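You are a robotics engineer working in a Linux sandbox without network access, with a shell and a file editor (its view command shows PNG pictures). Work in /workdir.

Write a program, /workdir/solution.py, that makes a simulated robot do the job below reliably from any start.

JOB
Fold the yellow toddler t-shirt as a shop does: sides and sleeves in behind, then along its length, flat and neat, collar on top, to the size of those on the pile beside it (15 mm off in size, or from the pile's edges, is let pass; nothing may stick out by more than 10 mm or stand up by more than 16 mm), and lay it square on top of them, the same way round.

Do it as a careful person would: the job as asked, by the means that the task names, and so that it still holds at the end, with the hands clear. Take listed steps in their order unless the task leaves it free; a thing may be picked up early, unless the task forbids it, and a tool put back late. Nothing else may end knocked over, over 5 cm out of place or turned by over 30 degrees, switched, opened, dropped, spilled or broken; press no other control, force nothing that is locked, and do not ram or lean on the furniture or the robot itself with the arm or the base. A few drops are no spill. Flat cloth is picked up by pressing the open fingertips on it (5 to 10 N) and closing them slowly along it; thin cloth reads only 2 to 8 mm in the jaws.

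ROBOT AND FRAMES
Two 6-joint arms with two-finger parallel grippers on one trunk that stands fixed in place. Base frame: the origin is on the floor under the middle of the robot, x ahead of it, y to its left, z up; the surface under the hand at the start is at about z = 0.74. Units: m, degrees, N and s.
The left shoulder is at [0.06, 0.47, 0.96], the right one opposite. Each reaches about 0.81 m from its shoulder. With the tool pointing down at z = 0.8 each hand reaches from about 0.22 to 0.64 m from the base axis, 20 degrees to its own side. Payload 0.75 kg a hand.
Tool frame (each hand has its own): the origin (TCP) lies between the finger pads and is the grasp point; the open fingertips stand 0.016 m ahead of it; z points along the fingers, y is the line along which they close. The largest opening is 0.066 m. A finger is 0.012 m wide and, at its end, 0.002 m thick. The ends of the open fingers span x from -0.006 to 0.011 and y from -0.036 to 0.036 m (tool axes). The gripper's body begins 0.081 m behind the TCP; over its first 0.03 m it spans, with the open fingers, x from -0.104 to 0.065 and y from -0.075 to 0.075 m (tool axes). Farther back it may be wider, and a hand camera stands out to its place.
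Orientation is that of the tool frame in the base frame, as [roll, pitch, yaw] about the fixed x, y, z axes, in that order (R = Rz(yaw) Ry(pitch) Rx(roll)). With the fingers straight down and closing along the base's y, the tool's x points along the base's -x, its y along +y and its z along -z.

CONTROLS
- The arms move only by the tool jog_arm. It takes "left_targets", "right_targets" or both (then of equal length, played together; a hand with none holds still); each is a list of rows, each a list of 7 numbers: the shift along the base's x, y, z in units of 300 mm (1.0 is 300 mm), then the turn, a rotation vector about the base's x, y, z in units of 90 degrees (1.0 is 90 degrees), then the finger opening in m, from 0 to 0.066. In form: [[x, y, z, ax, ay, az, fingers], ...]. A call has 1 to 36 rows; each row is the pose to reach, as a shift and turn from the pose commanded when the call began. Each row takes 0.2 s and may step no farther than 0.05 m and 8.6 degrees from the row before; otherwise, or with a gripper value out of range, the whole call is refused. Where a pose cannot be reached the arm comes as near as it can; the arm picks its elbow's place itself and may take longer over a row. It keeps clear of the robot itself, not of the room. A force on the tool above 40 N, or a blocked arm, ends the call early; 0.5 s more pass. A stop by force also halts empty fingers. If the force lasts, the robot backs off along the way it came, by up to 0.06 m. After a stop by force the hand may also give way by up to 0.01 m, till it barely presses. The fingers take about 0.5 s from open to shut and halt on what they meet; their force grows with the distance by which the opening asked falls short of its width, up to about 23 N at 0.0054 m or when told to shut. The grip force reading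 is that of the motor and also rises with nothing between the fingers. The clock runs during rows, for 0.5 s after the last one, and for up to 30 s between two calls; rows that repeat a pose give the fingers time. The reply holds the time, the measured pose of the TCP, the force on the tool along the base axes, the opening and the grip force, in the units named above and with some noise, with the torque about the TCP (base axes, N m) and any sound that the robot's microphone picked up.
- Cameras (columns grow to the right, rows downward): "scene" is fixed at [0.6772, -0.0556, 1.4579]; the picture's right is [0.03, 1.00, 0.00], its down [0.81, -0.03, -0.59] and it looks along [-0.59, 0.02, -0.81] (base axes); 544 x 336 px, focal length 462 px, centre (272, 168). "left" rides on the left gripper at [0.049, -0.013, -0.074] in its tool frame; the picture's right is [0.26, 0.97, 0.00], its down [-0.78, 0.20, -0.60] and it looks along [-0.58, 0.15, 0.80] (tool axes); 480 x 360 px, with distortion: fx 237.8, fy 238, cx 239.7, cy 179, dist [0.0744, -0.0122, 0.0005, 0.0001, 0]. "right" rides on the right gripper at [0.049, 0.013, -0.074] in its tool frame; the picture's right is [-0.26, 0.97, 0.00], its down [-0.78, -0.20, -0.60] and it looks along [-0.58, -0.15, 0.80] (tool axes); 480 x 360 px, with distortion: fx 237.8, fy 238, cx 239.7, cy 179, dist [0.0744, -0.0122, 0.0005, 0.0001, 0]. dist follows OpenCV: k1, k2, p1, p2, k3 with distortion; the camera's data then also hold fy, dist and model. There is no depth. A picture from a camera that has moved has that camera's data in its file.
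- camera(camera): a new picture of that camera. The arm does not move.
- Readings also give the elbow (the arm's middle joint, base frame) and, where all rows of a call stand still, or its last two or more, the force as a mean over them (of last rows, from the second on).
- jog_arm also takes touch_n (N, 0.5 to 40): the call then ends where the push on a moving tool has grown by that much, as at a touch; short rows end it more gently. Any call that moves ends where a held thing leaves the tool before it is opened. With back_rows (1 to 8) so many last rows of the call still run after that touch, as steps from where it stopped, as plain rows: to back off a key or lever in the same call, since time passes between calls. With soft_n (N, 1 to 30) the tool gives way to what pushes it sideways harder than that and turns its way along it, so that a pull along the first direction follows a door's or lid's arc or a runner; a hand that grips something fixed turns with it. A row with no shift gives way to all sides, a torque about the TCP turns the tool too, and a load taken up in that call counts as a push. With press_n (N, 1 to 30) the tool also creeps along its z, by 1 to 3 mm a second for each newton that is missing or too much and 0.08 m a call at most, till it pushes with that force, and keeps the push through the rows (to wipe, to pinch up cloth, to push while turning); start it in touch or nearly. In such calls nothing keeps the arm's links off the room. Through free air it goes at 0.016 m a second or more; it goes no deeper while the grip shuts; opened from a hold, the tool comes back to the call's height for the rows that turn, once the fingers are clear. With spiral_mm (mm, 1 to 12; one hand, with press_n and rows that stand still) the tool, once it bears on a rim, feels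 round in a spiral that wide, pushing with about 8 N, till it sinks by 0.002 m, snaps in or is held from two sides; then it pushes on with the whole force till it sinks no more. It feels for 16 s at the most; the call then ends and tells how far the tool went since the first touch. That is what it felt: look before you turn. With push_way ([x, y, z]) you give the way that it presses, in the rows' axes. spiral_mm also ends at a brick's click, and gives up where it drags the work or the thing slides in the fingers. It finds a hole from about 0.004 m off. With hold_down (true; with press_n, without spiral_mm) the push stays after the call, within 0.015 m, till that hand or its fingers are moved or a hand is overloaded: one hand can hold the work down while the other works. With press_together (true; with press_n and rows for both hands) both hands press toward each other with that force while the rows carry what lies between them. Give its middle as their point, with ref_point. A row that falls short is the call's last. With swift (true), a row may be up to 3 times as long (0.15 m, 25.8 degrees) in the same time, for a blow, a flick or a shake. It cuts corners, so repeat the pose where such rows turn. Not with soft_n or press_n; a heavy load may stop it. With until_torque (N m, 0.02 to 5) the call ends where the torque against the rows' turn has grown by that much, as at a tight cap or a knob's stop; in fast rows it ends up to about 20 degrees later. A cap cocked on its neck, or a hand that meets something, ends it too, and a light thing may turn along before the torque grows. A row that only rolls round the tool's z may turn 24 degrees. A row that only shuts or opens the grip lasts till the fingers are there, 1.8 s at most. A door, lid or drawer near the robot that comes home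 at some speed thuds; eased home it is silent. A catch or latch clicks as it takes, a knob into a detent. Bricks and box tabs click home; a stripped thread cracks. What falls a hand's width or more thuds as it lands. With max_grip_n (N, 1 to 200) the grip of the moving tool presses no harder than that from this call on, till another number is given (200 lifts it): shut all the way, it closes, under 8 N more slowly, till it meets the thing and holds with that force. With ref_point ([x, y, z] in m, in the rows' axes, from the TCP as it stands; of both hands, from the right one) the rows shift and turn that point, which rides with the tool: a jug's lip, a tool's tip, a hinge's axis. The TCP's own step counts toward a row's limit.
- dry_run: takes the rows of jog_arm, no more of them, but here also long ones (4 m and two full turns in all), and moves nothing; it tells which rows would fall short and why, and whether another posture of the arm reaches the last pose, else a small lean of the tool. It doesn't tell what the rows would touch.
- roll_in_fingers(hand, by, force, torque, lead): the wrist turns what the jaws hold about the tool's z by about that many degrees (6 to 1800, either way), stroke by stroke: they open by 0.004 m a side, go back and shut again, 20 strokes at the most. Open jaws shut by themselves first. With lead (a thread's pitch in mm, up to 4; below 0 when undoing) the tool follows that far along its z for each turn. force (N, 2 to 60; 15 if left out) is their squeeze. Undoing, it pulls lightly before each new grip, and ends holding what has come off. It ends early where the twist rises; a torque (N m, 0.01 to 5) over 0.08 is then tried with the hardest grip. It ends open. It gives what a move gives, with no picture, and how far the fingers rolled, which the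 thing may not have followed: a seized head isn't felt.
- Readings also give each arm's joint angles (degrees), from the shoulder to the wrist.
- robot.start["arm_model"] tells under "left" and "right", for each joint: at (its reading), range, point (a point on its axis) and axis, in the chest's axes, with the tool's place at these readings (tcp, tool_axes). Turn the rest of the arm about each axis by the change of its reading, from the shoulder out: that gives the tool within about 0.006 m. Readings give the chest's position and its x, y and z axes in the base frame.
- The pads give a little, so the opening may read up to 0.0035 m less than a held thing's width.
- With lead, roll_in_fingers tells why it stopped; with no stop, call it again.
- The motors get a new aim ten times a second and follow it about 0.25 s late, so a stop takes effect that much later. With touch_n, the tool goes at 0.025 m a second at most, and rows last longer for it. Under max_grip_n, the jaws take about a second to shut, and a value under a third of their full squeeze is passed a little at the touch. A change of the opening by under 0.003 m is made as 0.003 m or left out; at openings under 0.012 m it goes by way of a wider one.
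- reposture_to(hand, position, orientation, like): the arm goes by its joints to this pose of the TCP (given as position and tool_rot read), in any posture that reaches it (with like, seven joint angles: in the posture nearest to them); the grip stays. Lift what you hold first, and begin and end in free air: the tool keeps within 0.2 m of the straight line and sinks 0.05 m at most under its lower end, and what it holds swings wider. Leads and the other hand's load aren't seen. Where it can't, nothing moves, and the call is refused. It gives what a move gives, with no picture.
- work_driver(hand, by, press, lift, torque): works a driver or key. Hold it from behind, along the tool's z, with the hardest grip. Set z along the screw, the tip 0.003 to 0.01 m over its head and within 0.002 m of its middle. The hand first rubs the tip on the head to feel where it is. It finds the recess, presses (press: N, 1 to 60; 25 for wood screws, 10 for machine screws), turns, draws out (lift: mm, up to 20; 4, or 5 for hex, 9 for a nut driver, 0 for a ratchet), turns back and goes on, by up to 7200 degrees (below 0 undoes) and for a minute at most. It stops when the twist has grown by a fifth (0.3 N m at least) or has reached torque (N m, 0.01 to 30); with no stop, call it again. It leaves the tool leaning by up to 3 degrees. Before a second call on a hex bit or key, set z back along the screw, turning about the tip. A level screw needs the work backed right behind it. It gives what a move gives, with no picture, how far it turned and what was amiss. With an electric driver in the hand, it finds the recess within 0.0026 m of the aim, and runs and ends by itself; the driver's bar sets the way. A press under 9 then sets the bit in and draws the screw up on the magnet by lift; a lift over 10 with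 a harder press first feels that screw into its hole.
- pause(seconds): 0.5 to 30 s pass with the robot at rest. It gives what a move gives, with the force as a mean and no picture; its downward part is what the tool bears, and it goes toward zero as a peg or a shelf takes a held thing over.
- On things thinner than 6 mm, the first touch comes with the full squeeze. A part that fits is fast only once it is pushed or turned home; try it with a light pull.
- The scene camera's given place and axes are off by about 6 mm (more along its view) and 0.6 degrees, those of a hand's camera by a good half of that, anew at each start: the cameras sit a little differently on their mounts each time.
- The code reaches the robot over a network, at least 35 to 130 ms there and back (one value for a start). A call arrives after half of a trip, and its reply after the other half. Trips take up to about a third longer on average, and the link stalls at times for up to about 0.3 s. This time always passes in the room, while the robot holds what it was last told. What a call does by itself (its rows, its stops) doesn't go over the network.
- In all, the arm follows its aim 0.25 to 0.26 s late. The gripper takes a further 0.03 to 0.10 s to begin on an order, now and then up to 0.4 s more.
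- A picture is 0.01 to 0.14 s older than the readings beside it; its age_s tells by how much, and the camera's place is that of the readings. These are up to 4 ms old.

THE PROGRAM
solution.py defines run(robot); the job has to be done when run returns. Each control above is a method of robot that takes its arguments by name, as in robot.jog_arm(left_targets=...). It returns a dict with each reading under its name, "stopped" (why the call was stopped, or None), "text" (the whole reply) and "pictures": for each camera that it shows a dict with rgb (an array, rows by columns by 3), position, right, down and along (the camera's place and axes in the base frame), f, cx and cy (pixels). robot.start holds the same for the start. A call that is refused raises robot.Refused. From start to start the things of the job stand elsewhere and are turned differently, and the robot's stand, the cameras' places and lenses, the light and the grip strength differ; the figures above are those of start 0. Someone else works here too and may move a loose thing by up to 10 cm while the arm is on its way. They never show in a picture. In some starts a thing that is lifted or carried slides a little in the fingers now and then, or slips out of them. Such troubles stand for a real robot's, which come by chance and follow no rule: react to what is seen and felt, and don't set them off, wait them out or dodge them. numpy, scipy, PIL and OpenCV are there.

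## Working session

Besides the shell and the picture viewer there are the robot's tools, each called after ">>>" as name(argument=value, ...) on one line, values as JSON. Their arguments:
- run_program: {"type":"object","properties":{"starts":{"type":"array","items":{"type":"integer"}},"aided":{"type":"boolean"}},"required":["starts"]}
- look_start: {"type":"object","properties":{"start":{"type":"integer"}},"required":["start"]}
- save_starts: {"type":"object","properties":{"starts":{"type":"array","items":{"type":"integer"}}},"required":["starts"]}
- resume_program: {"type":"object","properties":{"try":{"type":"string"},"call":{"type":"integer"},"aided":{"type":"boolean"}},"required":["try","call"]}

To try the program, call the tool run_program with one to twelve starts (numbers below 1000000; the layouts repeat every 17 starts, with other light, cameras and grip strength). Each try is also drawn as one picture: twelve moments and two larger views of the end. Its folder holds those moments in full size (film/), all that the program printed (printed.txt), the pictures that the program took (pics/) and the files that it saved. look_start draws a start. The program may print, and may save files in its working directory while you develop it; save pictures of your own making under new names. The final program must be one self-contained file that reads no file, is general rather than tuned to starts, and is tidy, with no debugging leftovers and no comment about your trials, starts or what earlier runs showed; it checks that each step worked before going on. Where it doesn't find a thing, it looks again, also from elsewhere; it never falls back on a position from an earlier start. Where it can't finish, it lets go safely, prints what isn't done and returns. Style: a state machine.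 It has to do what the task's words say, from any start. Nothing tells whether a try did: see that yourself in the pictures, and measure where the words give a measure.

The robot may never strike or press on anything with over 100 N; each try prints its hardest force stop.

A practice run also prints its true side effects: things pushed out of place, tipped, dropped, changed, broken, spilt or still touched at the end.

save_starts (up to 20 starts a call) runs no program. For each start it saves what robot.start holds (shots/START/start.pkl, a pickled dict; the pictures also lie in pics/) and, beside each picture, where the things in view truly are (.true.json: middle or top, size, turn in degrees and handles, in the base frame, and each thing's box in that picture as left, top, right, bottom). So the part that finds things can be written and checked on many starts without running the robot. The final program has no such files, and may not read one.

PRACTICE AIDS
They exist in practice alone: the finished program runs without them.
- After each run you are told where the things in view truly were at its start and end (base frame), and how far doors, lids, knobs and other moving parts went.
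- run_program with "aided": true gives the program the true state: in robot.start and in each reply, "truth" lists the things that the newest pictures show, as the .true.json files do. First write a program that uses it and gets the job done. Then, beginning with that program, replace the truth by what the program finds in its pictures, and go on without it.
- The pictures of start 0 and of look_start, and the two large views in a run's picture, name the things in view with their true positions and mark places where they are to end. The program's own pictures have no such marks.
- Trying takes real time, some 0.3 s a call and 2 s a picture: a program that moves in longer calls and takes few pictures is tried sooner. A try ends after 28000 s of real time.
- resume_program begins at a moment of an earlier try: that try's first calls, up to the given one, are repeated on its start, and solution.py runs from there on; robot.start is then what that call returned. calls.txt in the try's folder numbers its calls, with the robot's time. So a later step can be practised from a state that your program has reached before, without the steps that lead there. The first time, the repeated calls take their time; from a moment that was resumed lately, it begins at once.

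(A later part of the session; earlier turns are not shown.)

View /tmp/m0.png

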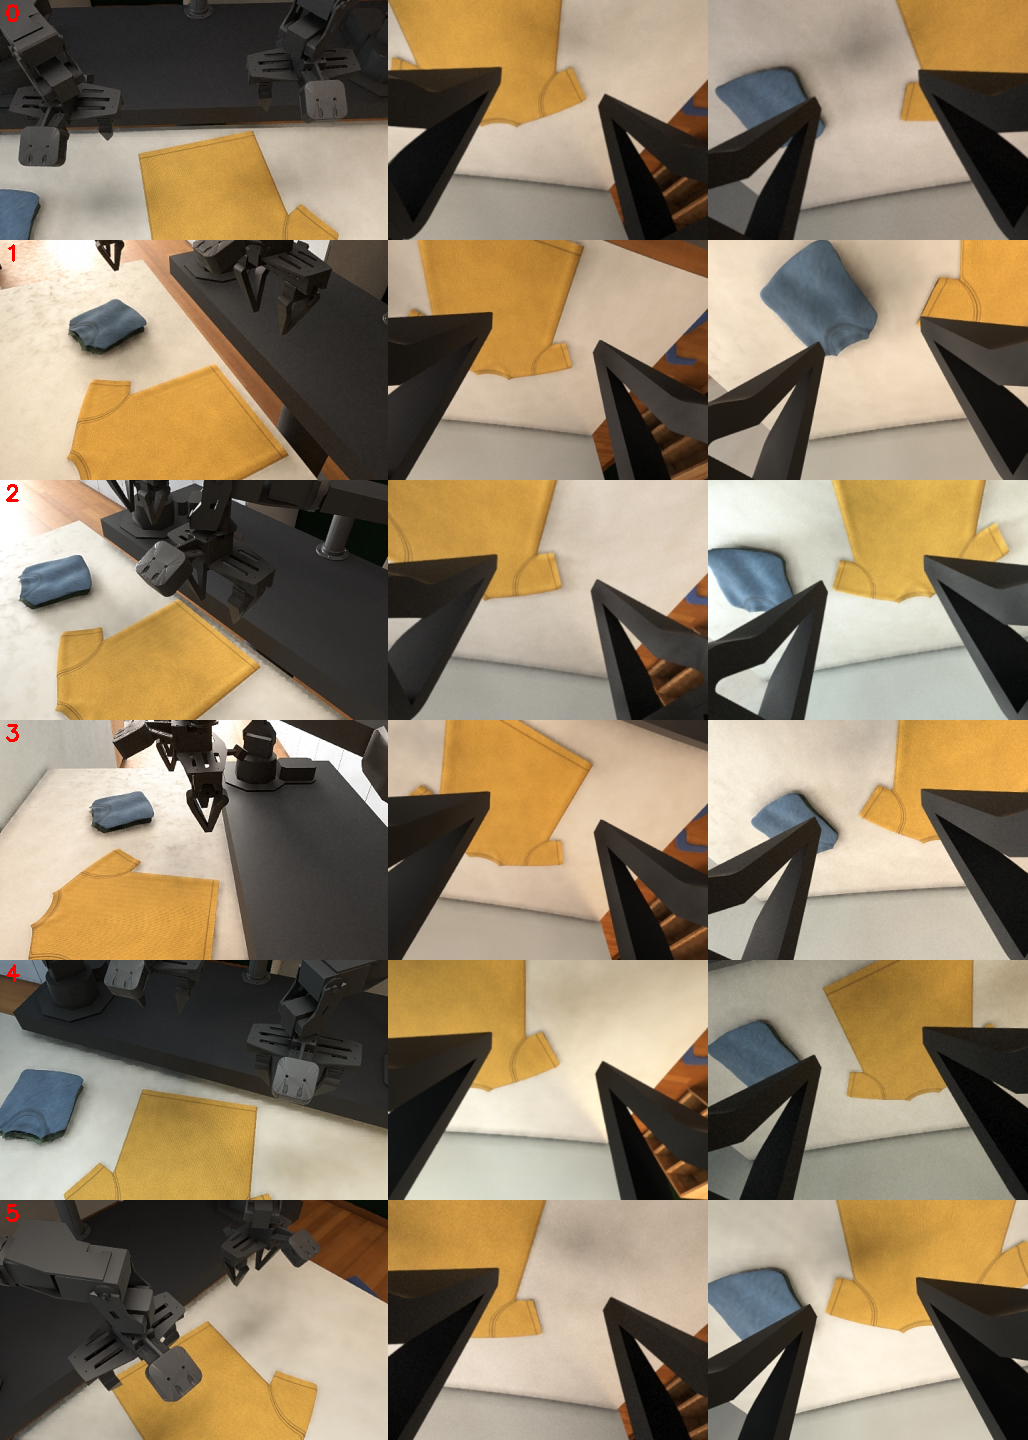

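View /tmp/m1.png

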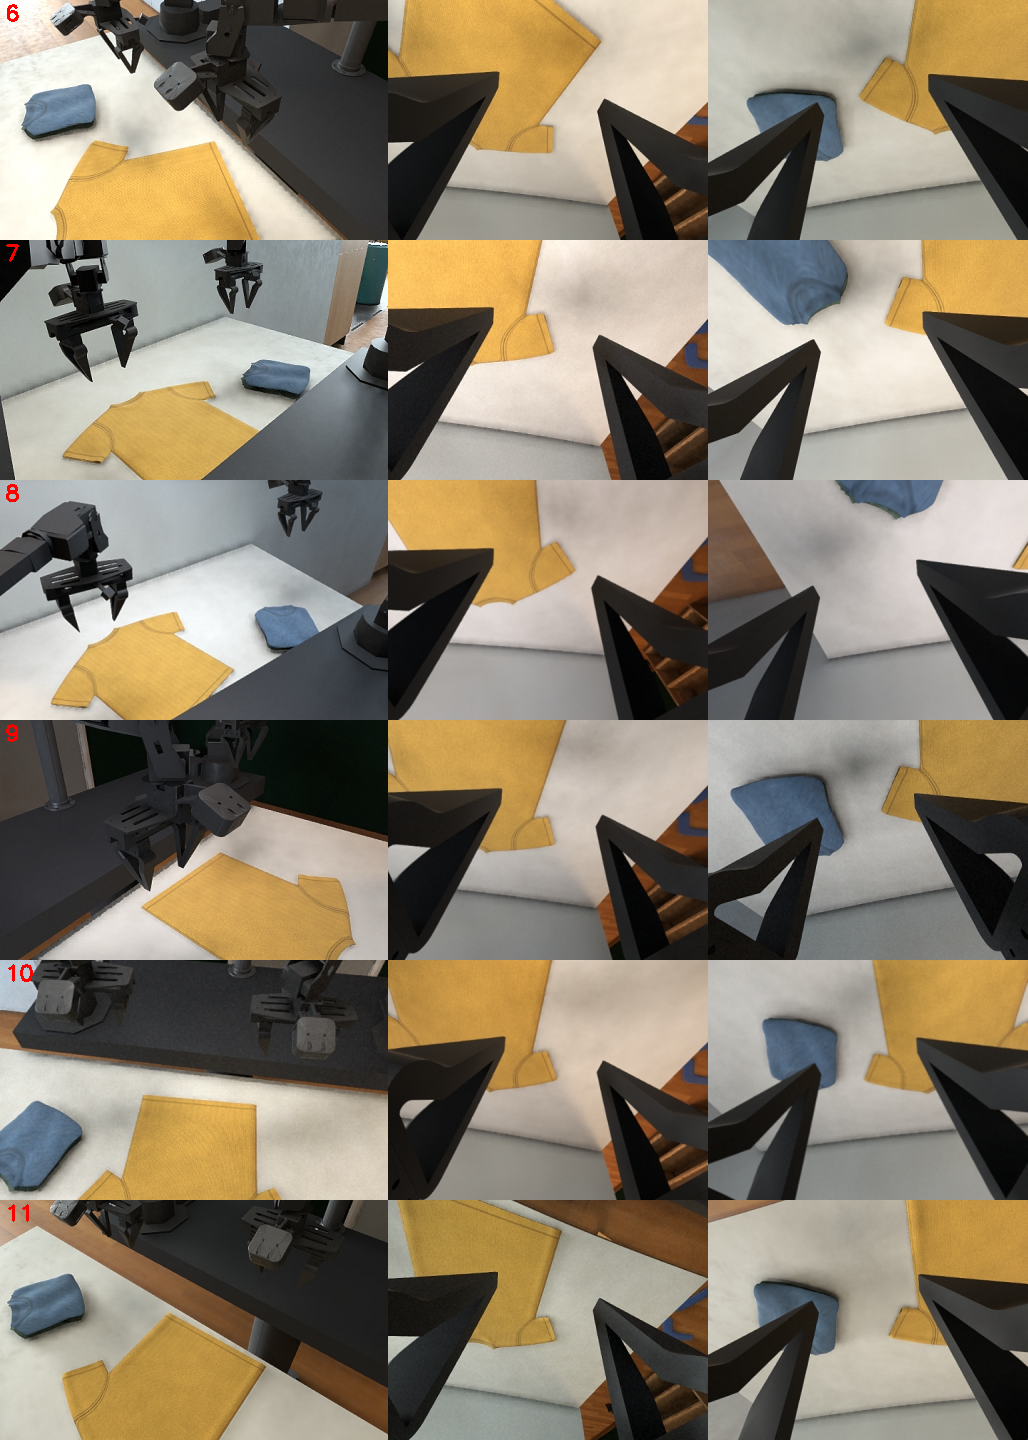

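```bash
cd /workdir; python3 -c "
import numpy as np, cv2
ims=[]
for s in [1,3,7,8]:
    i=cv2.imread(f'shots/{s}/pics/000_scene.png'); print(i.shape)
    ims.append(cv2.resize(i,(952,588),interpolation=cv2.INTER_CUBIC))
cv2.imwrite('/tmp/a.png',np.vstack([np.hstack(ims[:2]),np.hstack(ims[2:])]))
"; for s in $(seq 0 16); do cat shots/$s/pics/000_scene.json; echo; done;  for s in $(seq 0 5); do cat shots/$s/pics/000_left.json; echo; done; python3 -c "
import pickle
for s in range(17):
    d=pickle.load(open(f'/workdir/shots/{s}/start.pkl','rb'))
    print(s,d['left_position'],d['right_position'],d['chest position'],d['arm_model']['left']['point'][1],d['arm_model']['right']['point'][1], d['pictures']['left']['rgb'].shape,d['pictures']['scene']['rgb'].shape)
"
```

```text
(336, 544, 3)
(336, 544, 3)
(336, 544, 3)
(336, 544, 3)
{"position": [0.6772, -0.0556, 1.4579], "right": [0.0338, 0.9994, 0.0], "down": [0.8071, -0.0273, -0.5897], "along": [-0.5894, 0.02, -0.8076], "f": 461.6, "cx": 272.0, "cy": 168.0, "age_s": 0.131}
{"position": [0.5493, 0.3759, 1.3329], "right": [-0.8975, 0.441, 0.0], "down": [0.2992, 0.6088, -0.7347], "along": [-0.324, -0.6594, -0.6784], "f": 461.6, "cx": 272.0, "cy": 168.0, "age_s": 0.049}
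{"position": [0.6128, 0.2991, 1.364], "right": [-0.7318, 0.6815, 0.0], "down": [0.4508, 0.484, -0.75], "along": [-0.5111, -0.5489, -0.6614], "f": 461.6, "cx": 272.0, "cy": 168.0, "age_s": 0.104}
{"position": [0.2973, 0.5254, 1.3211], "right": [-0.9996, 0.0274, 0.0], "down": [0.0162, 0.5927, -0.8053], "along": [-0.022, -0.805, -0.5929], "f": 461.6, "cx": 272.0, "cy": 168.0, "age_s": 0.12}
{"position": [0.6761, 0.1069, 1.4511], "right": [-0.3219, 0.9468, 0.0], "down": [0.7432, 0.2527, -0.6195], "along": [-0.5865, -0.1994, -0.785], "f": 459.0, "cx": 272.0, "cy": 168.0, "age_s": 0.052}
{"position": [0.595, -0.316, 1.4434], "right": [0.7109, 0.7033, 0.0], "down": [0.5595, -0.5656, -0.6059], "along": [-0.4261, 0.4307, -0.7956], "f": 461.6, "cx": 272.0, "cy": 168.0, "age_s": 0.098}
{"position": [0.5809, 0.4237, 1.3546], "right": [-0.8339, 0.5519, 0.0], "down": [0.372, 0.562, -0.7388], "along": [-0.4078, -0.6161, -0.6739], "f": 461.6, "cx": 272.0, "cy": 168.0, "age_s": 0.022}
{"position": [-0.1022, 0.4608, 1.2654], "right": [-0.7153, -0.6988, 0.0], "down": [-0.3074, 0.3147, -0.8981], "along": [0.6275, -0.6424, -0.4399], "f": 461.6, "cx": 272.0, "cy": 168.0, "age_s": 0.025}
{"position": [-0.182, 0.2856, 1.4429], "right": [-0.5648, -0.8252, 0.0], "down": [-0.4918, 0.3366, -0.803], "along": [0.6627, -0.4535, -0.596], "f": 461.6, "cx": 272.0, "cy": 168.0, "age_s": 0.041}
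{"position": [0.6597, -0.492, 1.2486], "right": [0.806, 0.5919, 0.0], "down": [0.2914, -0.3968, -0.8705], "along": [-0.5152, 0.7016, -0.4923], "f": 461.6, "cx": 272.0, "cy": 168.0, "age_s": 0.063}
{"position": [0.7313, -0.0054, 1.4382], "right": [-0.1667, 0.986, 0.0], "down": [0.7711, 0.1303, -0.6232], "along": [-0.6145, -0.1039, -0.782], "f": 452.3, "cx": 272.0, "cy": 168.0, "age_s": 0.082}
{"position": [0.6992, 0.186, 1.429], "right": [-0.6014, 0.799, 0.0], "down": [0.6178, 0.465, -0.6341], "along": [-0.5067, -0.3814, -0.7732], "f": 461.6, "cx": 272.0, "cy": 168.0, "age_s": 0.057}
{"position": [0.725, 0.3021, 1.3713], "right": [-0.5597, 0.8287, 0.0], "down": [0.5653, 0.3818, -0.7312], "along": [-0.606, -0.4093, -0.6821], "f": 461.6, "cx": 272.0, "cy": 168.0, "age_s": 0.041}
{"position": [0.7276, 0.0792, 1.4254], "right": [-0.0548, 0.9985, 0.0], "down": [0.7668, 0.0421, -0.6405], "along": [-0.6395, -0.0351, -0.768], "f": 457.1, "cx": 272.0, "cy": 168.0, "age_s": 0.098}
{"position": [0.3148, -0.5226, 1.3025], "right": [0.9997, -0.0259, 0.0], "down": [-0.0139, -0.5351, -0.8447], "along": [0.0219, 0.8444, -0.5353], "f": 461.6, "cx": 272.0, "cy": 168.0, "age_s": 0.067}
{"position": [-0.0179, 0.3463, 1.3714], "right": [-0.7489, -0.6627, 0.0], "down": [-0.3998, 0.4519, -0.7975], "along": [0.5285, -0.5973, -0.6033], "f": 461.6, "cx": 272.0, "cy": 168.0, "age_s": 0.075}
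{"position": [0.7835, 0.2373, 1.3175], "right": [-0.5202, 0.8541, 0.0], "down": [0.5355, 0.3261, -0.779], "along": [-0.6653, -0.4052, -0.627], "f": 461.6, "cx": 272.0, "cy": 168.0, "age_s": 0.073}
{"position": [0.2842, 0.1074, 1.1091], "right": [-0.25, 0.968, 0.0203], "down": [0.7863, 0.1907, 0.5876], "along": [0.5649, 0.1629, -0.8089], "f": 237.8, "cx": 239.7, "cy": 179.0, "fy": 238.0, "dist": [0.0744, -0.0122, 0.0005, 0.0001, 0], "model": "radial", "age_s": 0.052}
{"position": [0.2326, 0.0517, 1.1314], "right": [-0.251, 0.9678, 0.0217], "down": [0.7843, 0.1902, 0.5904], "along": [0.5673, 0.1652, -0.8068], "f": 237.8, "cx": 239.7, "cy": 179.0, "fy": 238.0, "dist": [0.0744, -0.0122, 0.0005, 0.0001, 0], "model": "radial", "age_s": 0.022}
{"position": [0.2985, 0.0499, 1.1037], "right": [-0.2524, 0.9674, 0.0217], "down": [0.785, 0.1915, 0.589], "along": [0.5657, 0.1658, -0.8077], "f": 237.8, "cx": 239.7, "cy": 179.0, "fy": 238.0, "dist": [0.0744, -0.0122, 0.0005, 0.0001, 0], "model": "radial", "age_s": 0.096}
{"position": [0.2187, 0.0968, 1.1393], "right": [-0.2522, 0.9674, 0.0195], "down": [0.7822, 0.192, 0.5926], "along": [0.5696, 0.1647, -0.8052], "f": 237.8, "cx": 239.7, "cy": 179.0, "fy": 238.0, "dist": [0.0744, -0.0122, 0.0005, 0.0001, 0], "model": "radial", "age_s": 0.103}
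{"position": [0.2762, 0.1307, 1.0921], "right": [-0.2499, 0.9681, 0.0177], "down": [0.7857, 0.1922, 0.5879], "along": [0.5658, 0.1609, -0.8087], "f": 237.8, "cx": 239.7, "cy": 179.0, "fy": 238.0, "dist": [0.0744, -0.0122, 0.0005, 0.0001, 0], "model": "radial", "age_s": 0.016}
{"position": [0.2885, 0.093, 1.0483], "right": [-0.2538, 0.9671, 0.021], "down": [0.7843, 0.193, 0.5895], "along": [0.5661, 0.1661, -0.8075], "f": 237.8, "cx": 239.7, "cy": 179.0, "fy": 238.0, "dist": [0.0744, -0.0122, 0.0005, 0.0001, 0], "model": "radial", "age_s": 0.118}
0 [0.3324, 0.1201, 1.0347] [0.3599, -0.2115, 0.9996] [-0.0001, 0.0, 0.9601] [0.06, 0.47, 0.0] [0.06, -0.47, 0.0] (360, 480, 3) (336, 544, 3)
1 [0.2816, 0.0664, 1.0569] [0.4261, -0.3125, 1.0088] [-0.0001, -0.0001, 0.96] [0.06, 0.47, 0.0] [0.06, -0.47, 0.0] (360, 480, 3) (336, 544, 3)
2 [0.3468, 0.0649, 1.0292] [0.3084, -0.1741, 1.0712] [0.0001, -0.0001, 0.9601] [0.06, 0.47, 0.0] [0.06, -0.47, 0.0] (360, 480, 3) (336, 544, 3)
3 [0.2682, 0.1105, 1.0649] [0.3242, -0.1397, 1.0484] [0.0001, -0.0, 0.96] [0.06, 0.47, 0.0] [0.06, -0.47, 0.0] (360, 480, 3) (336, 544, 3)
4 [0.3225, 0.1443, 1.0178] [0.2703, -0.1031, 1.068] [-0.0001, 0.0002, 0.96] [0.06, 0.47, 0.0] [0.06, -0.47, 0.0] (360, 480, 3) (336, 544, 3)
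5 [0.3366, 0.1078, 0.9739] [0.3675, -0.1983, 1.0122] [0.0, -0.0001, 0.9601] [0.06, 0.47, 0.0] [0.06, -0.47, 0.0] (360, 480, 3) (336, 544, 3)
6 [0.3275, 0.1321, 0.9989] [0.3801, -0.1712, 0.9764] [-0.0001, 0.0, 0.9599] [0.06, 0.47, 0.0] [0.06, -0.47, 0.0] (360, 480, 3) (336, 544, 3)
7 [0.3706, 0.1924, 0.9994] [0.3958, -0.2298, 1.0115] [0.0001, -0.0001, 0.9601] [0.06, 0.47, 0.0] [0.06, -0.47, 0.0] (360, 480, 3) (336, 544, 3)
8 [0.3107, 0.1703, 1.0513] [0.3943, -0.47, 1.034] [-0.0003, 0.0004, 0.96] [0.06, 0.47, 0.0] [0.06, -0.47, 0.0] (360, 480, 3) (336, 544, 3)
9 [0.3139, 0.1647, 1.0328] [0.4081, -0.222, 0.9787] [-0.0001, -0.0, 0.96] [0.06, 0.47, 0.0] [0.06, -0.47, 0.0] (360, 480, 3) (336, 544, 3)
10 [0.3402, 0.0973, 1.0398] [0.3417, -0.2405, 1.0664] [0.0, -0.0, 0.96] [0.06, 0.47, 0.0] [0.06, -0.47, 0.0] (360, 480, 3) (336, 544, 3)
11 [0.2843, 0.0535, 1.0384] [0.3446, -0.2995, 0.9957] [0.0, 0.0, 0.9599] [0.06, 0.47, 0.0] [0.06, -0.47, 0.0] (360, 480, 3) (336, 544, 3)
12 [0.374, 0.1861, 1.0174] [0.331, -0.1221, 1.0308] [-0.0001, -0.0, 0.9601] [0.06, 0.47, 0.0] [0.06, -0.47, 0.0] (360, 480, 3) (336, 544, 3)
13 [0.3634, 0.2071, 1.0494] [0.3329, -0.1153, 1.0224] [0.0002, -0.0001, 0.9598] [0.06, 0.47, 0.0] [0.06, -0.47, 0.0] (360, 480, 3) (336, 544, 3)
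14 [0.3145, 0.1616, 1.0574] [0.3351, -0.1096, 1.0366] [-0.0002, 0.0, 0.96] [0.06, 0.47, 0.0] [0.06, -0.47, 0.0] (360, 480, 3) (336, 544, 3)
15 [0.338, 0.1038, 1.0171] [0.3826, -0.1658, 0.9728] [-0.0, -0.0, 0.96] [0.06, 0.47, 0.0] [0.06, -0.47, 0.0] (360, 480, 3) (336, 544, 3)
16 [0.3301, 0.1251, 0.9899] [0.3619, -0.2088, 1.0439] [0.0002, -0.0001, 0.96] [0.06, 0.47, 0.0] [0.06, -0.47, 0.0] (360, 480, 3) (336, 544, 3)
```

View /tmp/a.png

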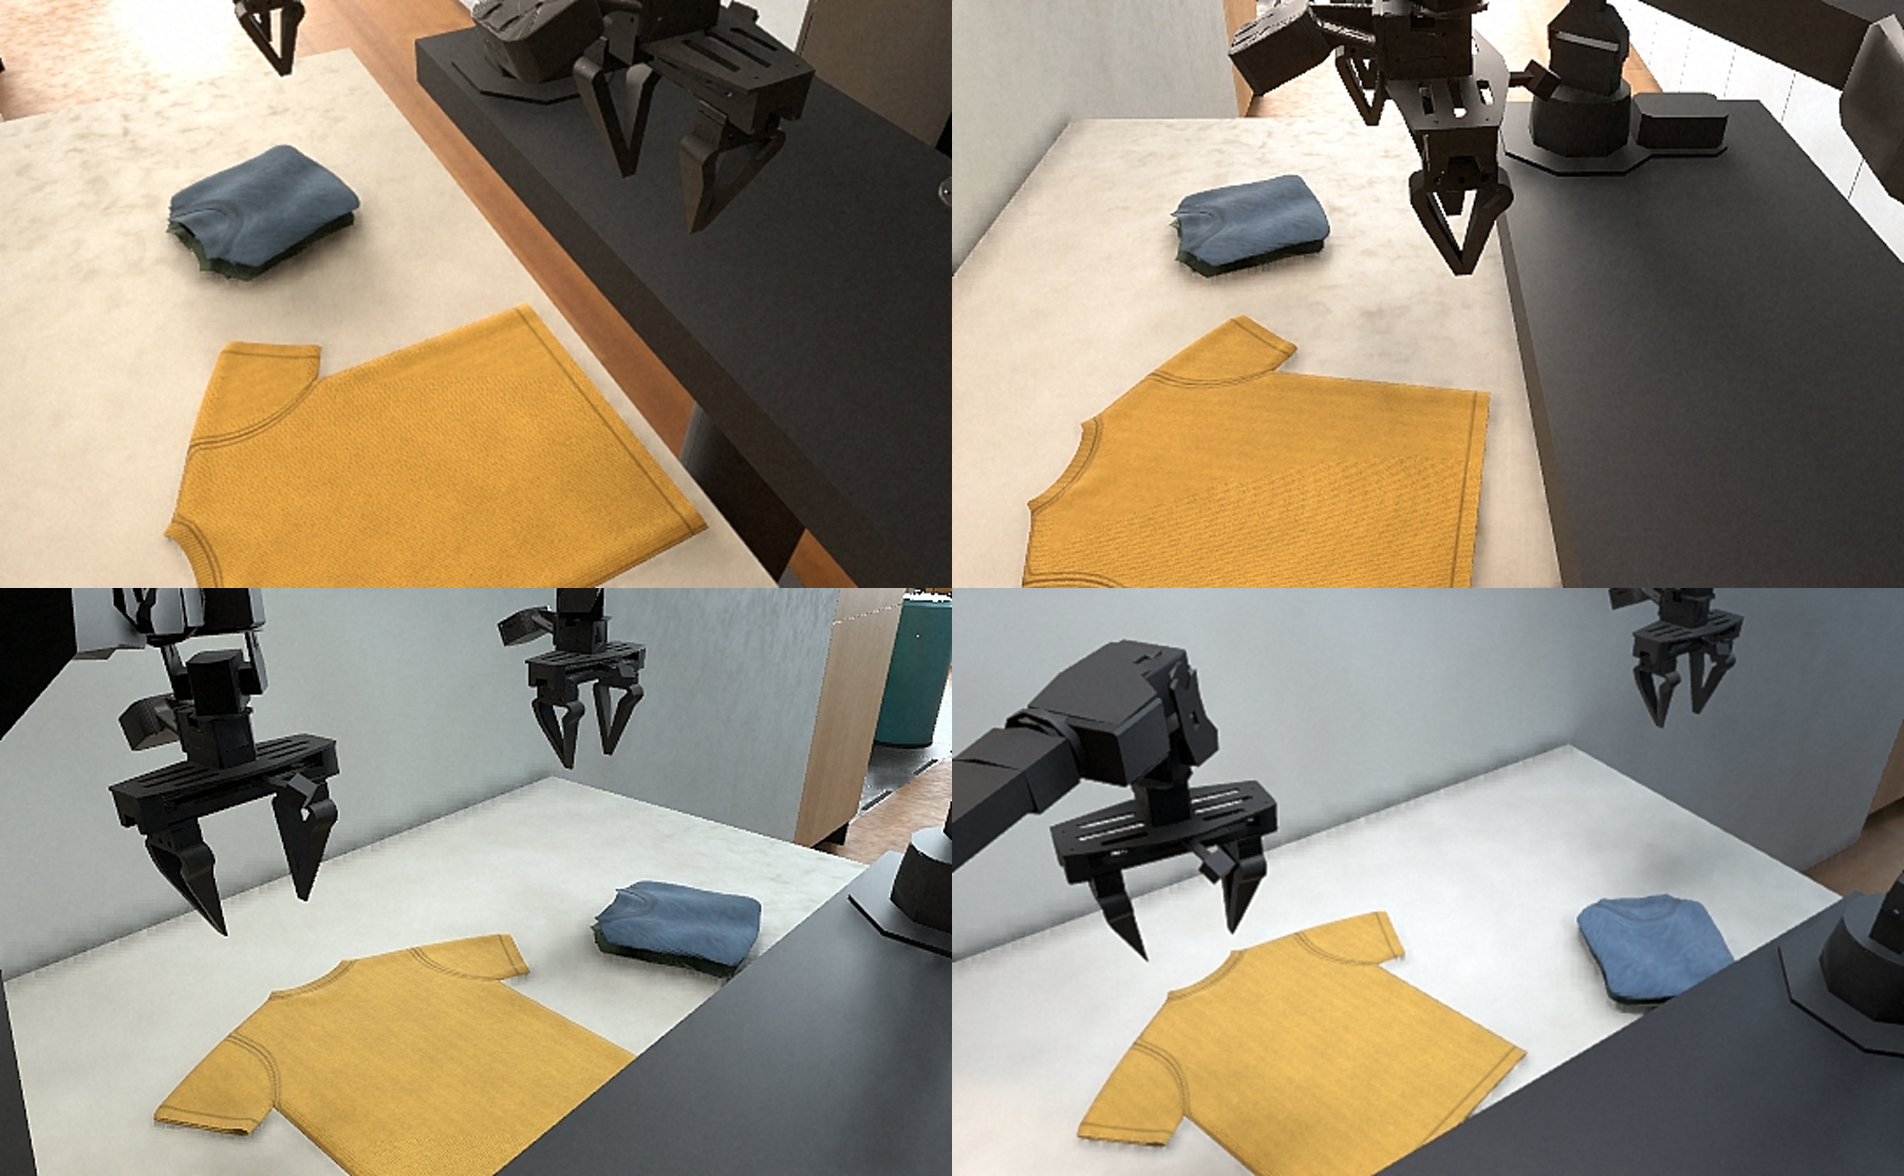

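View /workdir/runs/002_start1/pics/000_scene.png

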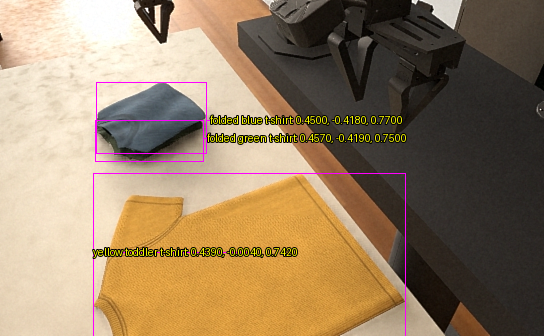

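```bash
mkdir -p /workdir/dev; cd /workdir/dev; cat > util.py <<'E'
import numpy as np, cv2, pickle, json, glob
from scipy.spatial.transform import Rotation as Rot
def load(s):
    d=pickle.load(open(f'/workdir/shots/{s}/start.pkl','rb'))
    T={}
    for f in glob.glob(f'/workdir/shots/{s}/pics/*.true.json'):
        for t in json.load(open(f))['things']: T[t['name'].split()[1] if t['name'].startswith('folded') else 'shirt']=t
    return d,T
def camR(p): 
    R=np.array([p['right'],p['down'],p['along']],float).T
    u,s,vt=np.linalg.svd(R); return u@vt
def project(p,X,R=None,c=None):
    R=camR(p) if R is None else R; c=np.array(p['position']) if c is None else c
    q=(np.asarray(X,float)-c)@R
    x=q[...,0]/q[...,2]; y=q[...,1]/q[...,2]
    if 'dist' in p:
        k1,k2,p1,p2,k3=p['dist']; r2=np.minimum(x*x+y*y,4); g=1+k1*r2+k2*r2*r2+k3*r2**3
        x,y=x*g+2*p1*x*y+p2*(r2+2*x*x), y*g+p1*(r2+2*y*y)+2*p2*x*y
    uv=np.stack([p['f']*x+p['cx'],p.get('fy',p['f'])*y+p['cy']],-1)
    uv[q[...,2]<=0.01]=-1e4
    return uv
def ortho(p,z=0.742,x0=0.1,x1=0.8,y0=-0.7,y1=0.4,res=0.001,R=None,c=None):
    xs=np.arange(x1,x0,-res); ys=np.arange(y1,y0,-res)
    X=np.stack(np.broadcast_arrays(xs[:,None],ys[None,:],z),-1)
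    uv=project(p,X,R,c).astype(np.float32)
    return cv2.remap(p['rgb'],uv[...,0],uv[...,1],cv2.INTER_LINEAR)
E
python3 -c "
from util import *
rows=[]
for s in [0,3,7,8]:
    d,T=load(s); ims=[]
    for c in ['scene','left','right']:
        o=ortho(d['pictures'][c],res=0.002)
        px=lambda P:(int((0.4-P[1])/0.002),int((0.8-P[0])/0.002))
        for P in T['shirt']['own_corners']+[T['shirt']['neck'],T['blue']['centre']]: cv2.circle(o,px(P),3,(255,0,0),-1)
        ims.append(o)
    rows.append(np.hstack(ims))
cv2.imwrite('/tmp/a.png',np.vstack(rows)[...,::-1])
"
```

```text
(no output)
```

View /tmp/a.png

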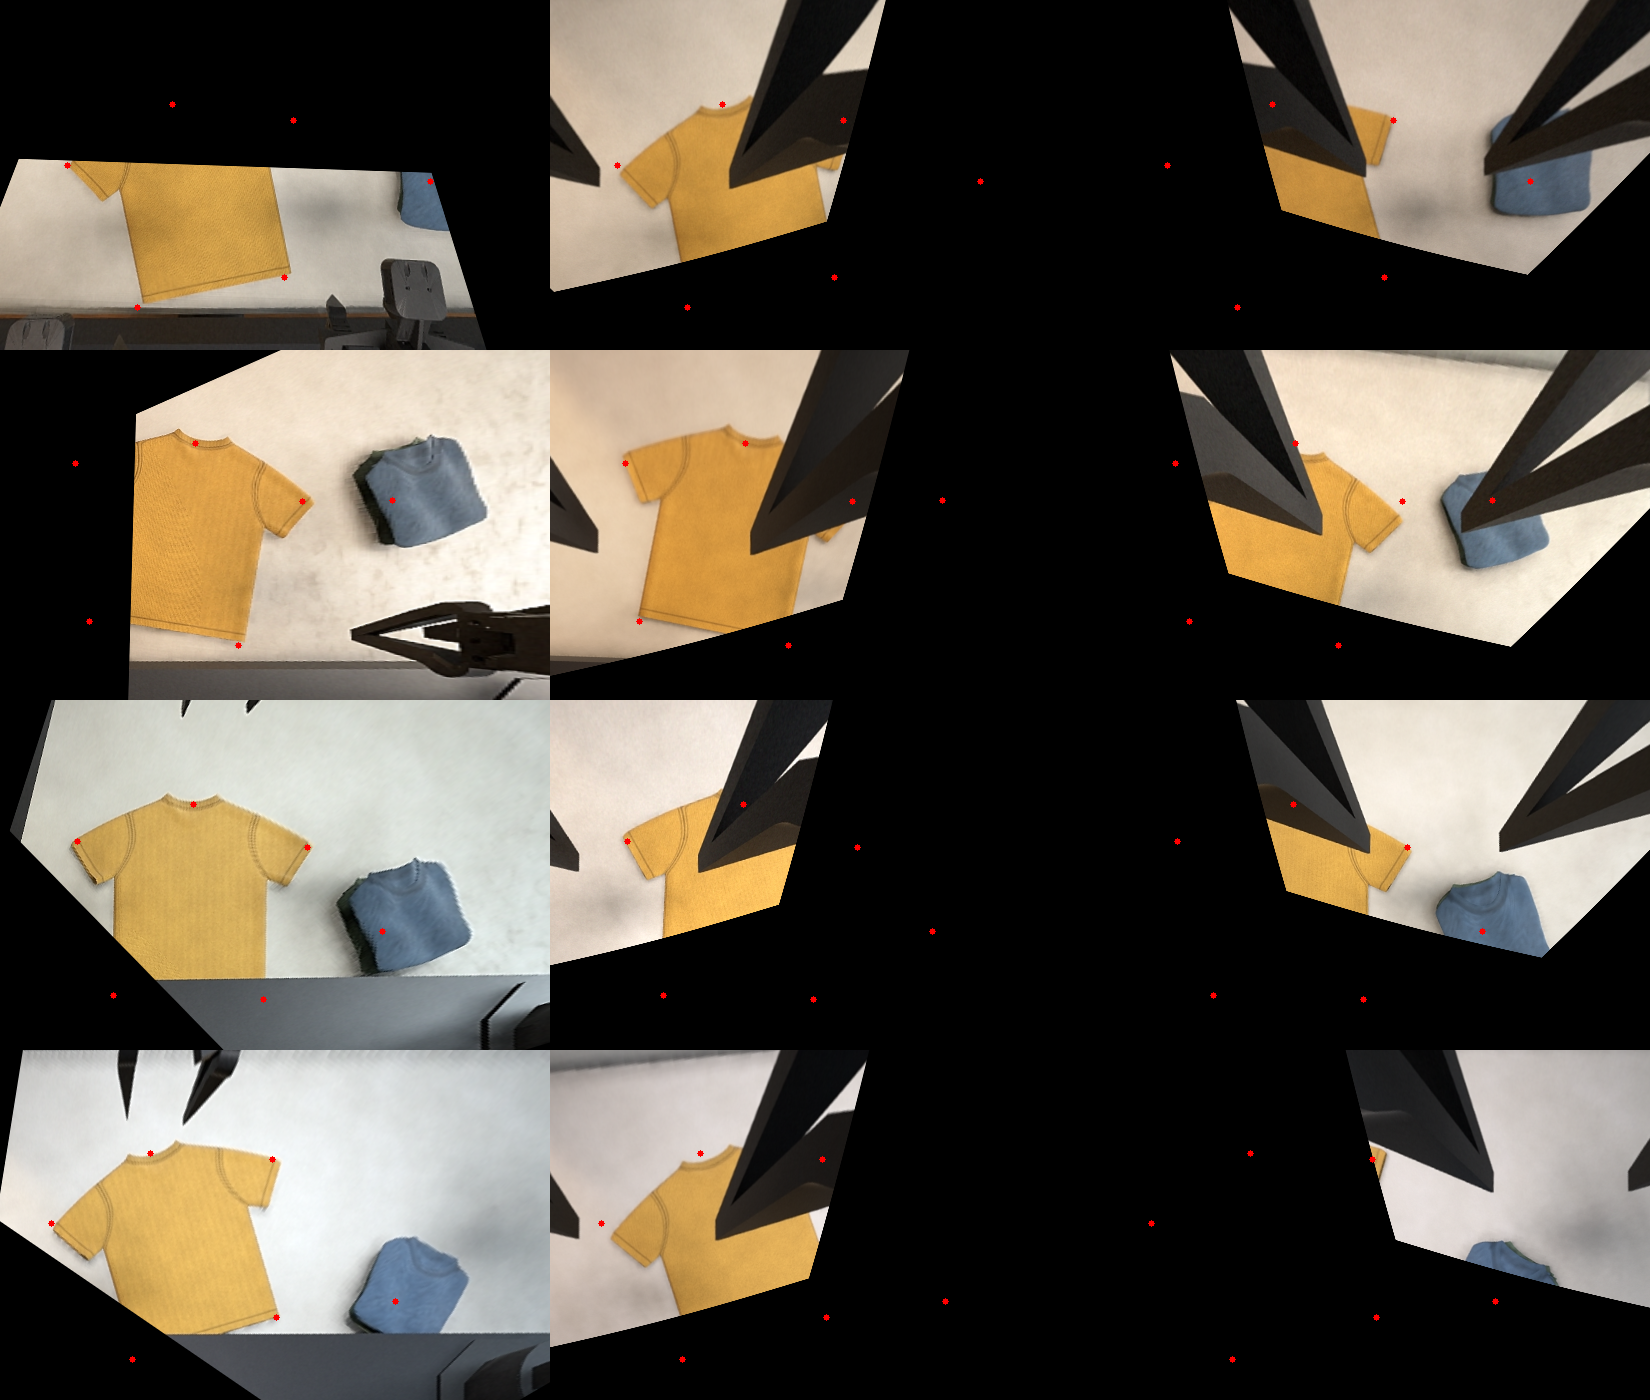

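```bash
cd /workdir/dev; cat > lib0.py <<'E'
import math, time, pickle
import numpy as np, cv2
from scipy.spatial.transform import Rotation as Rot

DOWN = np.diag([-1.0, 1.0, -1.0])
HANDS = ("left", "right")

def rotv(v):
    return Rot.from_rotvec(np.asarray(v, float)).as_matrix()
def logm(R):
    return Rot.from_matrix(R).as_rotvec()
def rz(d): return rotv([0, 0, math.radians(d)])
def ry(d): return rotv([0, math.radians(d), 0])
def rx(d): return rotv([math.radians(d), 0, 0])
def attitude(yaw, lean=0.0, side=0.0):
    """yaw about z; lean>0: fingers point ahead (away from camera); side>0: fingers point to the left"""
    return rz(yaw) @ rx(side) @ ry(-lean) @ DOWN

class Kin:
    def __init__(s, m, chest):
        idx = [0, 1, 3, 4, 5, 6]
        s.q0 = np.radians(np.array(m["at"])[idx]); s.rng = np.radians(np.array(m["range"])[idx])
        s.pt = np.array(m["point"])[idx] + chest
        s.ax = np.array(m["axis"])[idx]; s.ax /= np.linalg.norm(s.ax, axis=1)[:, None]
        s.tcp = np.array(m["tcp"]) + chest
        u, _, vt = np.linalg.svd(np.array(m["tool_axes"]).T); s.R0 = u @ vt
    def fk(s, q):
        R = np.eye(3); t = np.zeros(3); P = []; A = []
        for i in range(6):
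            P.append(R @ s.pt[i] + t); A.append(R @ s.ax[i])
            Ri = cv2.Rodrigues(s.ax[i] * (q[i] - s.q0[i]))[0]
            t = t + R @ (s.pt[i] - Ri @ s.pt[i]); R = R @ Ri
        return R @ s.tcp + t, R @ s.R0, np.array(P), np.array(A)
    def ik(s, p, R, q=None, n=60):
        q = s.q0.copy() if q is None else q.copy()
        for _ in range(n):
            pp, RR, P, A = s.fk(q)
            e = np.r_[p - pp, 0.2 * cv2.Rodrigues(R @ RR.T)[0].ravel()]
            if np.linalg.norm(e) < 1e-4: break
            J = np.vstack([np.cross(A, pp - P).T, 0.2 * A.T])
            dq = J.T @ np.linalg.solve(J @ J.T + 1e-4 * np.eye(6), e)
            dq *= min(1, 0.3 / np.abs(dq).max())
            q = np.clip(q + dq, s.rng[:, 0], s.rng[:, 1])
        return q, np.linalg.norm(e)

class Rig:
    def __init__(s, robot):
        s.r = robot; s.last = robot.start; s.n = 0
        s.cmd = {}; s.grip = {}; s.log = []; s.t0 = time.time()
        for h in HANDS:
            s.cmd[h] = s.read(h); s.grip[h] = 0.066
    def read(s, h):
        return np.array(s.last[h + "_position"], float), Rot.from_euler("xyz", s.last[h + "_tool_rot"], degrees=True).as_matrix()
    def say(s, tag):
        L = s.last; out = f"[{s.n} {tag}] t={L['clock']} stop={L['stopped']}"
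        for h in HANDS:
            if h in s.active:
                p, R = s.read(h)
                out += f"\n    {h[0]} p={np.round(p,4).tolist()} err={np.round(1000*(p-s.cmd[h][0]),1).tolist()} rerr={np.round(np.degrees(logm(R@s.cmd[h][1].T)),1).tolist()} F={L[h+'_ft_force']} o={L[h+'_opening']} g={L[h+'_finger_force']}"
        print(out)
    def play(s, paths, tag="", **kw):
        """paths: hand -> list of (p,R,grip)"""
        n = len(next(iter(paths.values()))); s.active = list(paths)
        k = math.ceil(n / 36); size = math.ceil(n / k)
        for a in range(0, n, size):
            args = {}
            for h, path in paths.items():
                p0, R0 = s.cmd[h]
                args[h + "_targets"] = [[*((p - p0) / 0.3).tolist(), *(logm(R @ R0.T) / (math.pi / 2)).tolist(), float(g)] for p, R, g in path[a:a + size]]
            s.last = s.r.jog_arm(**args, **kw); s.n += 1
            s.log.append({k: v for k, v in s.last.items() if k != "pictures"})
            for h, path in paths.items():
                p, R, g = path[a:a + size][-1]; s.cmd[h] = (p, R); s.grip[h] = g
            if s.last["stopped"]:
                s.say(tag); print(s.last["text"])
                for h in paths: s.cmd[h] = s.read(h)
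                return False
        s.say(tag)
        return True
    def go(s, goals, step=0.04, turn=8.0, hold=0, n=1, tag="", **kw):
        """goals: hand -> (p,R,grip), None keeps"""
        G = {}
        for h, (p, R, g) in goals.items():
            p0, R0 = s.cmd[h]
            G[h] = (p0 if p is None else np.array(p, float), R0 if R is None else R, s.grip[h] if g is None else g)
            n = max(n, math.ceil(np.linalg.norm(G[h][0] - p0) / step), math.ceil(np.degrees(np.linalg.norm(logm(G[h][1] @ R0.T))) / turn))
        paths = {}
        for h, (p, R, g) in G.items():
            p0, R0 = s.cmd[h]; w = logm(R @ R0.T); g0 = s.grip[h]
            paths[h] = [(p0 + (p - p0) * t, rotv(w * t) @ R0, g0 + (g - g0) * t) for t in list(np.arange(1, n + 1) / n) + [1.0] * hold]
        return s.play(paths, tag, **kw)
    def pic(s, cam):
        s.last = s.r.camera(camera=cam); s.n += 1
        p = s.last["pictures"][cam]
        s.log.append(dict(s.last))
        return p
    def save(s):
        pickle.dump(s.log, open("log.pkl", "wb"))
E
cat > e1.py <<'E'
def run(robot):
    g = Rig(robot)
    T = {t["name"]: t for t in robot.start["truth"]["things"]} if isinstance(robot.start["truth"], dict) else {t["name"]: t for t in robot.start["truth"]}
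    sh = T["yellow toddler t-shirt"]
    print(sh)
    for h in HANDS: g.cmd[h] = (g.cmd[h][0], DOWN)
    g.go({"left": ([0.30, 0.2, 1.2], attitude(0, -10), 0.0), "right": ([0.30, -0.2, 1.2], attitude(0, -10), 0.066)}, tag="up")
    print(g.last["text"]); print(list(g.last.keys()), list(g.last["pictures"].keys()))
    g.pic("left"); g.pic("right")
    c = np.array(sh["own_corners"][2])
    p = c + [-0.02, -0.025, 0]
    g.go({"left": ([p[0], p[1], 0.80], attitude(0), 0.04)}, tag="above", hold=1)
    g.pic("left")
    g.go({"left": ([p[0], p[1], 0.745], None, None)}, step=0.005, tag="touch", touch_n=4)
    print(g.last["text"])
    g.pic("left")
    g.go({"left": (None, None, None)}, n=4, tag="press", press_n=6)
    print(g.last["text"])
    g.go({"left": (None, None, 0.0)}, n=8, hold=2, tag="close", press_n=6)
    print(g.last["text"])
    g.pic("left")
    g.go({"left": (g.cmd["left"][0] + [0, -0.03, 0.08], None, None)}, step=0.015, tag="lift")
    g.pic("left"); g.pic("scene")
    g.save()
E
cat lib0.py e1.py > ../solution.py
```

```text
(no output)
```

>>> run_program(starts=[7], aided=true)

```text
start 7: the program ran to its end; ended at 16 s after 13 calls; force stops 0; side effects: wj tee is still touched; picture: runs/003_start7/film.png
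truly, at the start (base frame, m): yellow toddler t-shirt middle [0.411, 0.018, 0.742], its own corners (two of the hem, then the upper outer ends) [[0.202, -0.127, 0.742], [0.21, 0.174, 0.742], [0.518, 0.245, 0.743], [0.506, -0.215, 0.743]], the middle of its top edge [0.591, 0.013, 0.742], 100% lying open; folded blue t-shirt middle [0.337, -0.364, 0.77], turned -73.0 degrees; folded green t-shirt middle [0.345, -0.364, 0.75], turned -75.0 degrees
truly, at the end (base frame, m): yellow toddler t-shirt middle [0.414, 0.026, 0.746], its own corners (two of the hem, then the upper outer ends) [[0.208, -0.12, 0.742], [0.213, 0.181, 0.742], [0.506, 0.215, 0.8], [0.513, -0.204, 0.742]], the middle of its top edge [0.592, 0.027, 0.742], 100% lying open; folded blue t-shirt middle [0.337, -0.364, 0.77], turned -73.0 degrees
, 0.0, 47.8, 7.5, 125.7, 46.9]
right_elbow: [0.1541, -0.3821, 1.238]
left joints allow a turn about the tool's z of: [200.0, -140.0]
chest position: [0.0001, -0.0001, 0.9601]
chest axes: [[1.0, 0.0, 0.0], [0.0, 1.0, 0.0], [0.0, 0.0, 1.0]]
stopped in row 9 (left hand): the force on the tool changed by as much as was asked; the commanded pose now lies on the row's line, as far along as the tool got
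[8 press] t=9.3 stop=None
    l p=[0.4975, 0.2184, 0.7574] err=[1.7, -0.7, -0.4] rerr=[-0.3, -0.5, 0.0] F=[-4.3, 2.3, 8.7] o=0.0401 g=0.6
clock: 9.3
left_position: [0.4975, 0.2184, 0.7574]
left_tool_rot: [179.7, 0.2, 179.7]
left_ft_force: [-4.3, 2.3, 8.7]
left_mean force: [-3.21, 1.33, 5.19]
left_torque: [0.21, 0.09, 0.11]
left_opening: 0.0401
left_finger_force: 0.6
left_joint angles: [30.0, 45.9, 0.0, 78.3, -0.4, 55.8, 30.0]
left_elbow: [0.2819, 0.341, 1.126]
right_position: [0.3131, -0.204, 1.184]
right_tool_rot: [-179.4, -9.4, -179.9]
right_ft_force: [-1.2, -0.3, -0.6]
right_mean force: [-0.61, -0.79, -0.83]
right_torque: [-0.05, 0.02, -0.02]
right_opening: 0.066
right_finger_force: 0.0
right_joint angles: [43.1, 13.6, 0.0, 47.8, 7.5, 125.7, 46.9]
right_elbow: [0.1541, -0.3821, 1.238]
left joints allow a turn about the tool's z of: [200.0, -140.0]
chest position: [-0.0001, -0.0001, 0.9601]
chest axes: [[1.0, 0.0, 0.0002], [0.0, 1.0, 0.0], [-0.0002, 0.0, 1.0]]
[9 close] t=14.1 stop=None
    l p=[0.501, 0.2181, 0.7572] err=[5.2, -1.0, -0.6] rerr=[-0.7, -0.8, -0.0] F=[-1.1, -0.4, 7.1] o=0.0022 g=24.7
clock: 14.1
left_position: [0.501, 0.2181, 0.7572]
left_tool_rot: [-179.9, 0.5, 179.7]
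left_ft_force: [-1.1, -0.4, 7.1]
left_mean force: [-2.29, 0.85, 7.05]
left_torque: [0.04, 0.05, 0.05]
left_opening: 0.0022
left_finger_force: 24.7
left_joint angles: [29.8, 46.2, 0.0, 77.9, -0.1, 55.5, 29.6]
left_elbow: [0.2842, 0.3419, 1.1252]
right_position: [0.3132, -0.2039, 1.184]
right_tool_rot: [-179.5, -9.4, -179.9]
right_ft_force: [-0.5, -0.5, -1.3]
right_mean force: [-0.82, -0.8, -0.86]
right_torque: [-0.03, -0.01, -0.04]
right_opening: 0.066
right_finger_force: 0.1
right_joint angles: [43.1, 13.6, 0.0, 47.8, 7.5, 125.7, 46.9]
right_elbow: [0.1541, -0.3821, 1.238]
left joints allow a turn about the tool's z of: [200.0, -140.0]
chest position: [-0.0, -0.0001, 0.9601]
chest axes: [[1.0, 0.0, 0.0001], [0.0, 1.0, 0.0], [-0.0001, 0.0, 1.0]]
[11 lift] t=16.1 stop=None
    l p=[0.4937, 0.1967, 0.8128] err=[-2.1, 7.6, -25.0] rerr=[0.9, 1.4, 0.3] F=[-0.6, 0.5, -2.1] o=0.0022 g=25.0
```

```bash
cd /workdir/runs/003_start7; ls . pics film; cat calls.txt; grep -v "^left_\|^right_\|^chest\|^clock" printed.txt | cut -c1-300
```

```text
.:
calls.txt
film
film.png
log.pkl
pics
printed.txt
solution.py

film:
00_0s.png
01_0s.png
02_5s.png
03_5s.png
04_5s.png
05_14s.png
06_14s.png
07_16s.png
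08_16s.png
09_16s.png
10_16s.png
11_16s.png

pics:
000_left.json
000_left.png
000_right.json
000_right.png
000_scene.json
000_scene.png
002_left.json
002_left.png
003_right.json
003_right.png
006_left.json
006_left.png
008_left.json
008_left.png
012_left.json
012_left.png
014_left.json
014_left.png
015_scene.json
015_scene.png
1 1.8 s jog_arm
2 1.9 s camera
3 2.0 s camera
4 5.3 s jog_arm
5 5.4 s camera
6 7.7 s jog_arm
7 7.8 s camera
8 9.3 s jog_arm
9 14.1 s jog_arm
10 14.2 s camera
11 16.1 s jog_arm
12 16.2 s camera
13 16.3 s camera
{'name': 'yellow toddler t-shirt', 'centre': [0.411, 0.018, 0.742], 'corners': [[0.21, 0.174, 0.742], [0.202, -0.127, 0.742], [0.506, -0.215, 0.743], [0.518, 0.245, 0.743]], 'top_z': 0.748, 'own_corners': [[0.202, -0.127, 0.742], [0.21, 0.174, 0.742], [0.518, 0.245, 0.743], [0.506, -0.215, 0.743]], 
[1 up] t=1.8 stop=None
    l p=[0.3066, 0.2027, 1.1836] err=[6.6, 2.7, -16.4] rerr=[0.6, -0.3, -0.1] F=[-2.4, 3.3, -4.3] o=0.0 g=19.7
    r p=[0.3137, -0.2037, 1.1834] err=[13.7, -3.7, -16.6] rerr=[-0.5, -0.6, 0.1] F=[-2.7, -2.8, -2.9] o=0.066 g=0.0
left hand out of reach, approached as far as the arm can: row 6 (row 6: joint 5 at its end (1 is at the shoulder); short by 0.016 m and 1.0 degrees)
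right hand out of reach, approached as far as the arm can: row 6 (row 6: joint 5 at its end (1 is at the shoulder); short by 0.022 m and 1.0 degrees)
left joints allow a turn about the tool's z of: [220.0, -120.0]
right joints allow a turn about the tool's z of: [120.0, -220.0]
['stopped', 'text', 'clock', 'left_position', 'left_tool_rot', 'left_ft_force', 'left_torque', 'left_opening', 'left_finger_force', 'left_joint angles', 'left_elbow', 'left hand out of reach, approached as far as the arm can', 'right_position', 'right_tool_rot', 'right_ft_force', 'right_torque', 'ri
[4 above] t=5.3 stop=None
    l p=[0.494, 0.2198, 0.7843] err=[-4.0, -0.2, -15.7] rerr=[0.7, 0.5, -0.2] F=[-4.3, 2.2, 1.5] o=0.04 g=0.1
[6 touch] t=7.7 stop=stopped in row 9 (left hand): the force on the tool changed by as much as was asked; the commanded pose now lies on the row's line, as far along as the tool got
    l p=[0.4958, 0.2191, 0.7578] err=[-2.2, -0.9, 12.8] rerr=[0.6, 0.3, -0.3] F=[-1.6, 0.3, 0.8] o=0.0399 g=0.0
left joints allow a turn about the tool's z of: [200.0, -140.0]
stopped in row 9 (left hand): the force on the tool changed by as much as was asked; the commanded pose now lies on the row's line, as far along as the tool got
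left joints allow a turn about the tool's z of: [200.0, -140.0]
stopped in row 9 (left hand): the force on the tool changed by as much as was asked; the commanded pose now lies on the row's line, as far along as the tool got
[8 press] t=9.3 stop=None
    l p=[0.4975, 0.2184, 0.7574] err=[1.7, -0.7, -0.4] rerr=[-0.3, -0.5, 0.0] F=[-4.3, 2.3, 8.7] o=0.0401 g=0.6
left joints allow a turn about the tool's z of: [200.0, -140.0]
[9 close] t=14.1 stop=None
    l p=[0.501, 0.2181, 0.7572] err=[5.2, -1.0, -0.6] rerr=[-0.7, -0.8, -0.0] F=[-1.1, -0.4, 7.1] o=0.0022 g=24.7
left joints allow a turn about the tool's z of: [200.0, -140.0]
[11 lift] t=16.1 stop=None
    l p=[0.4937, 0.1967, 0.8128] err=[-2.1, 7.6, -25.0] rerr=[0.9, 1.4, 0.3] F=[-0.6, 0.5, -2.1] o=0.0022 g=25.0
```

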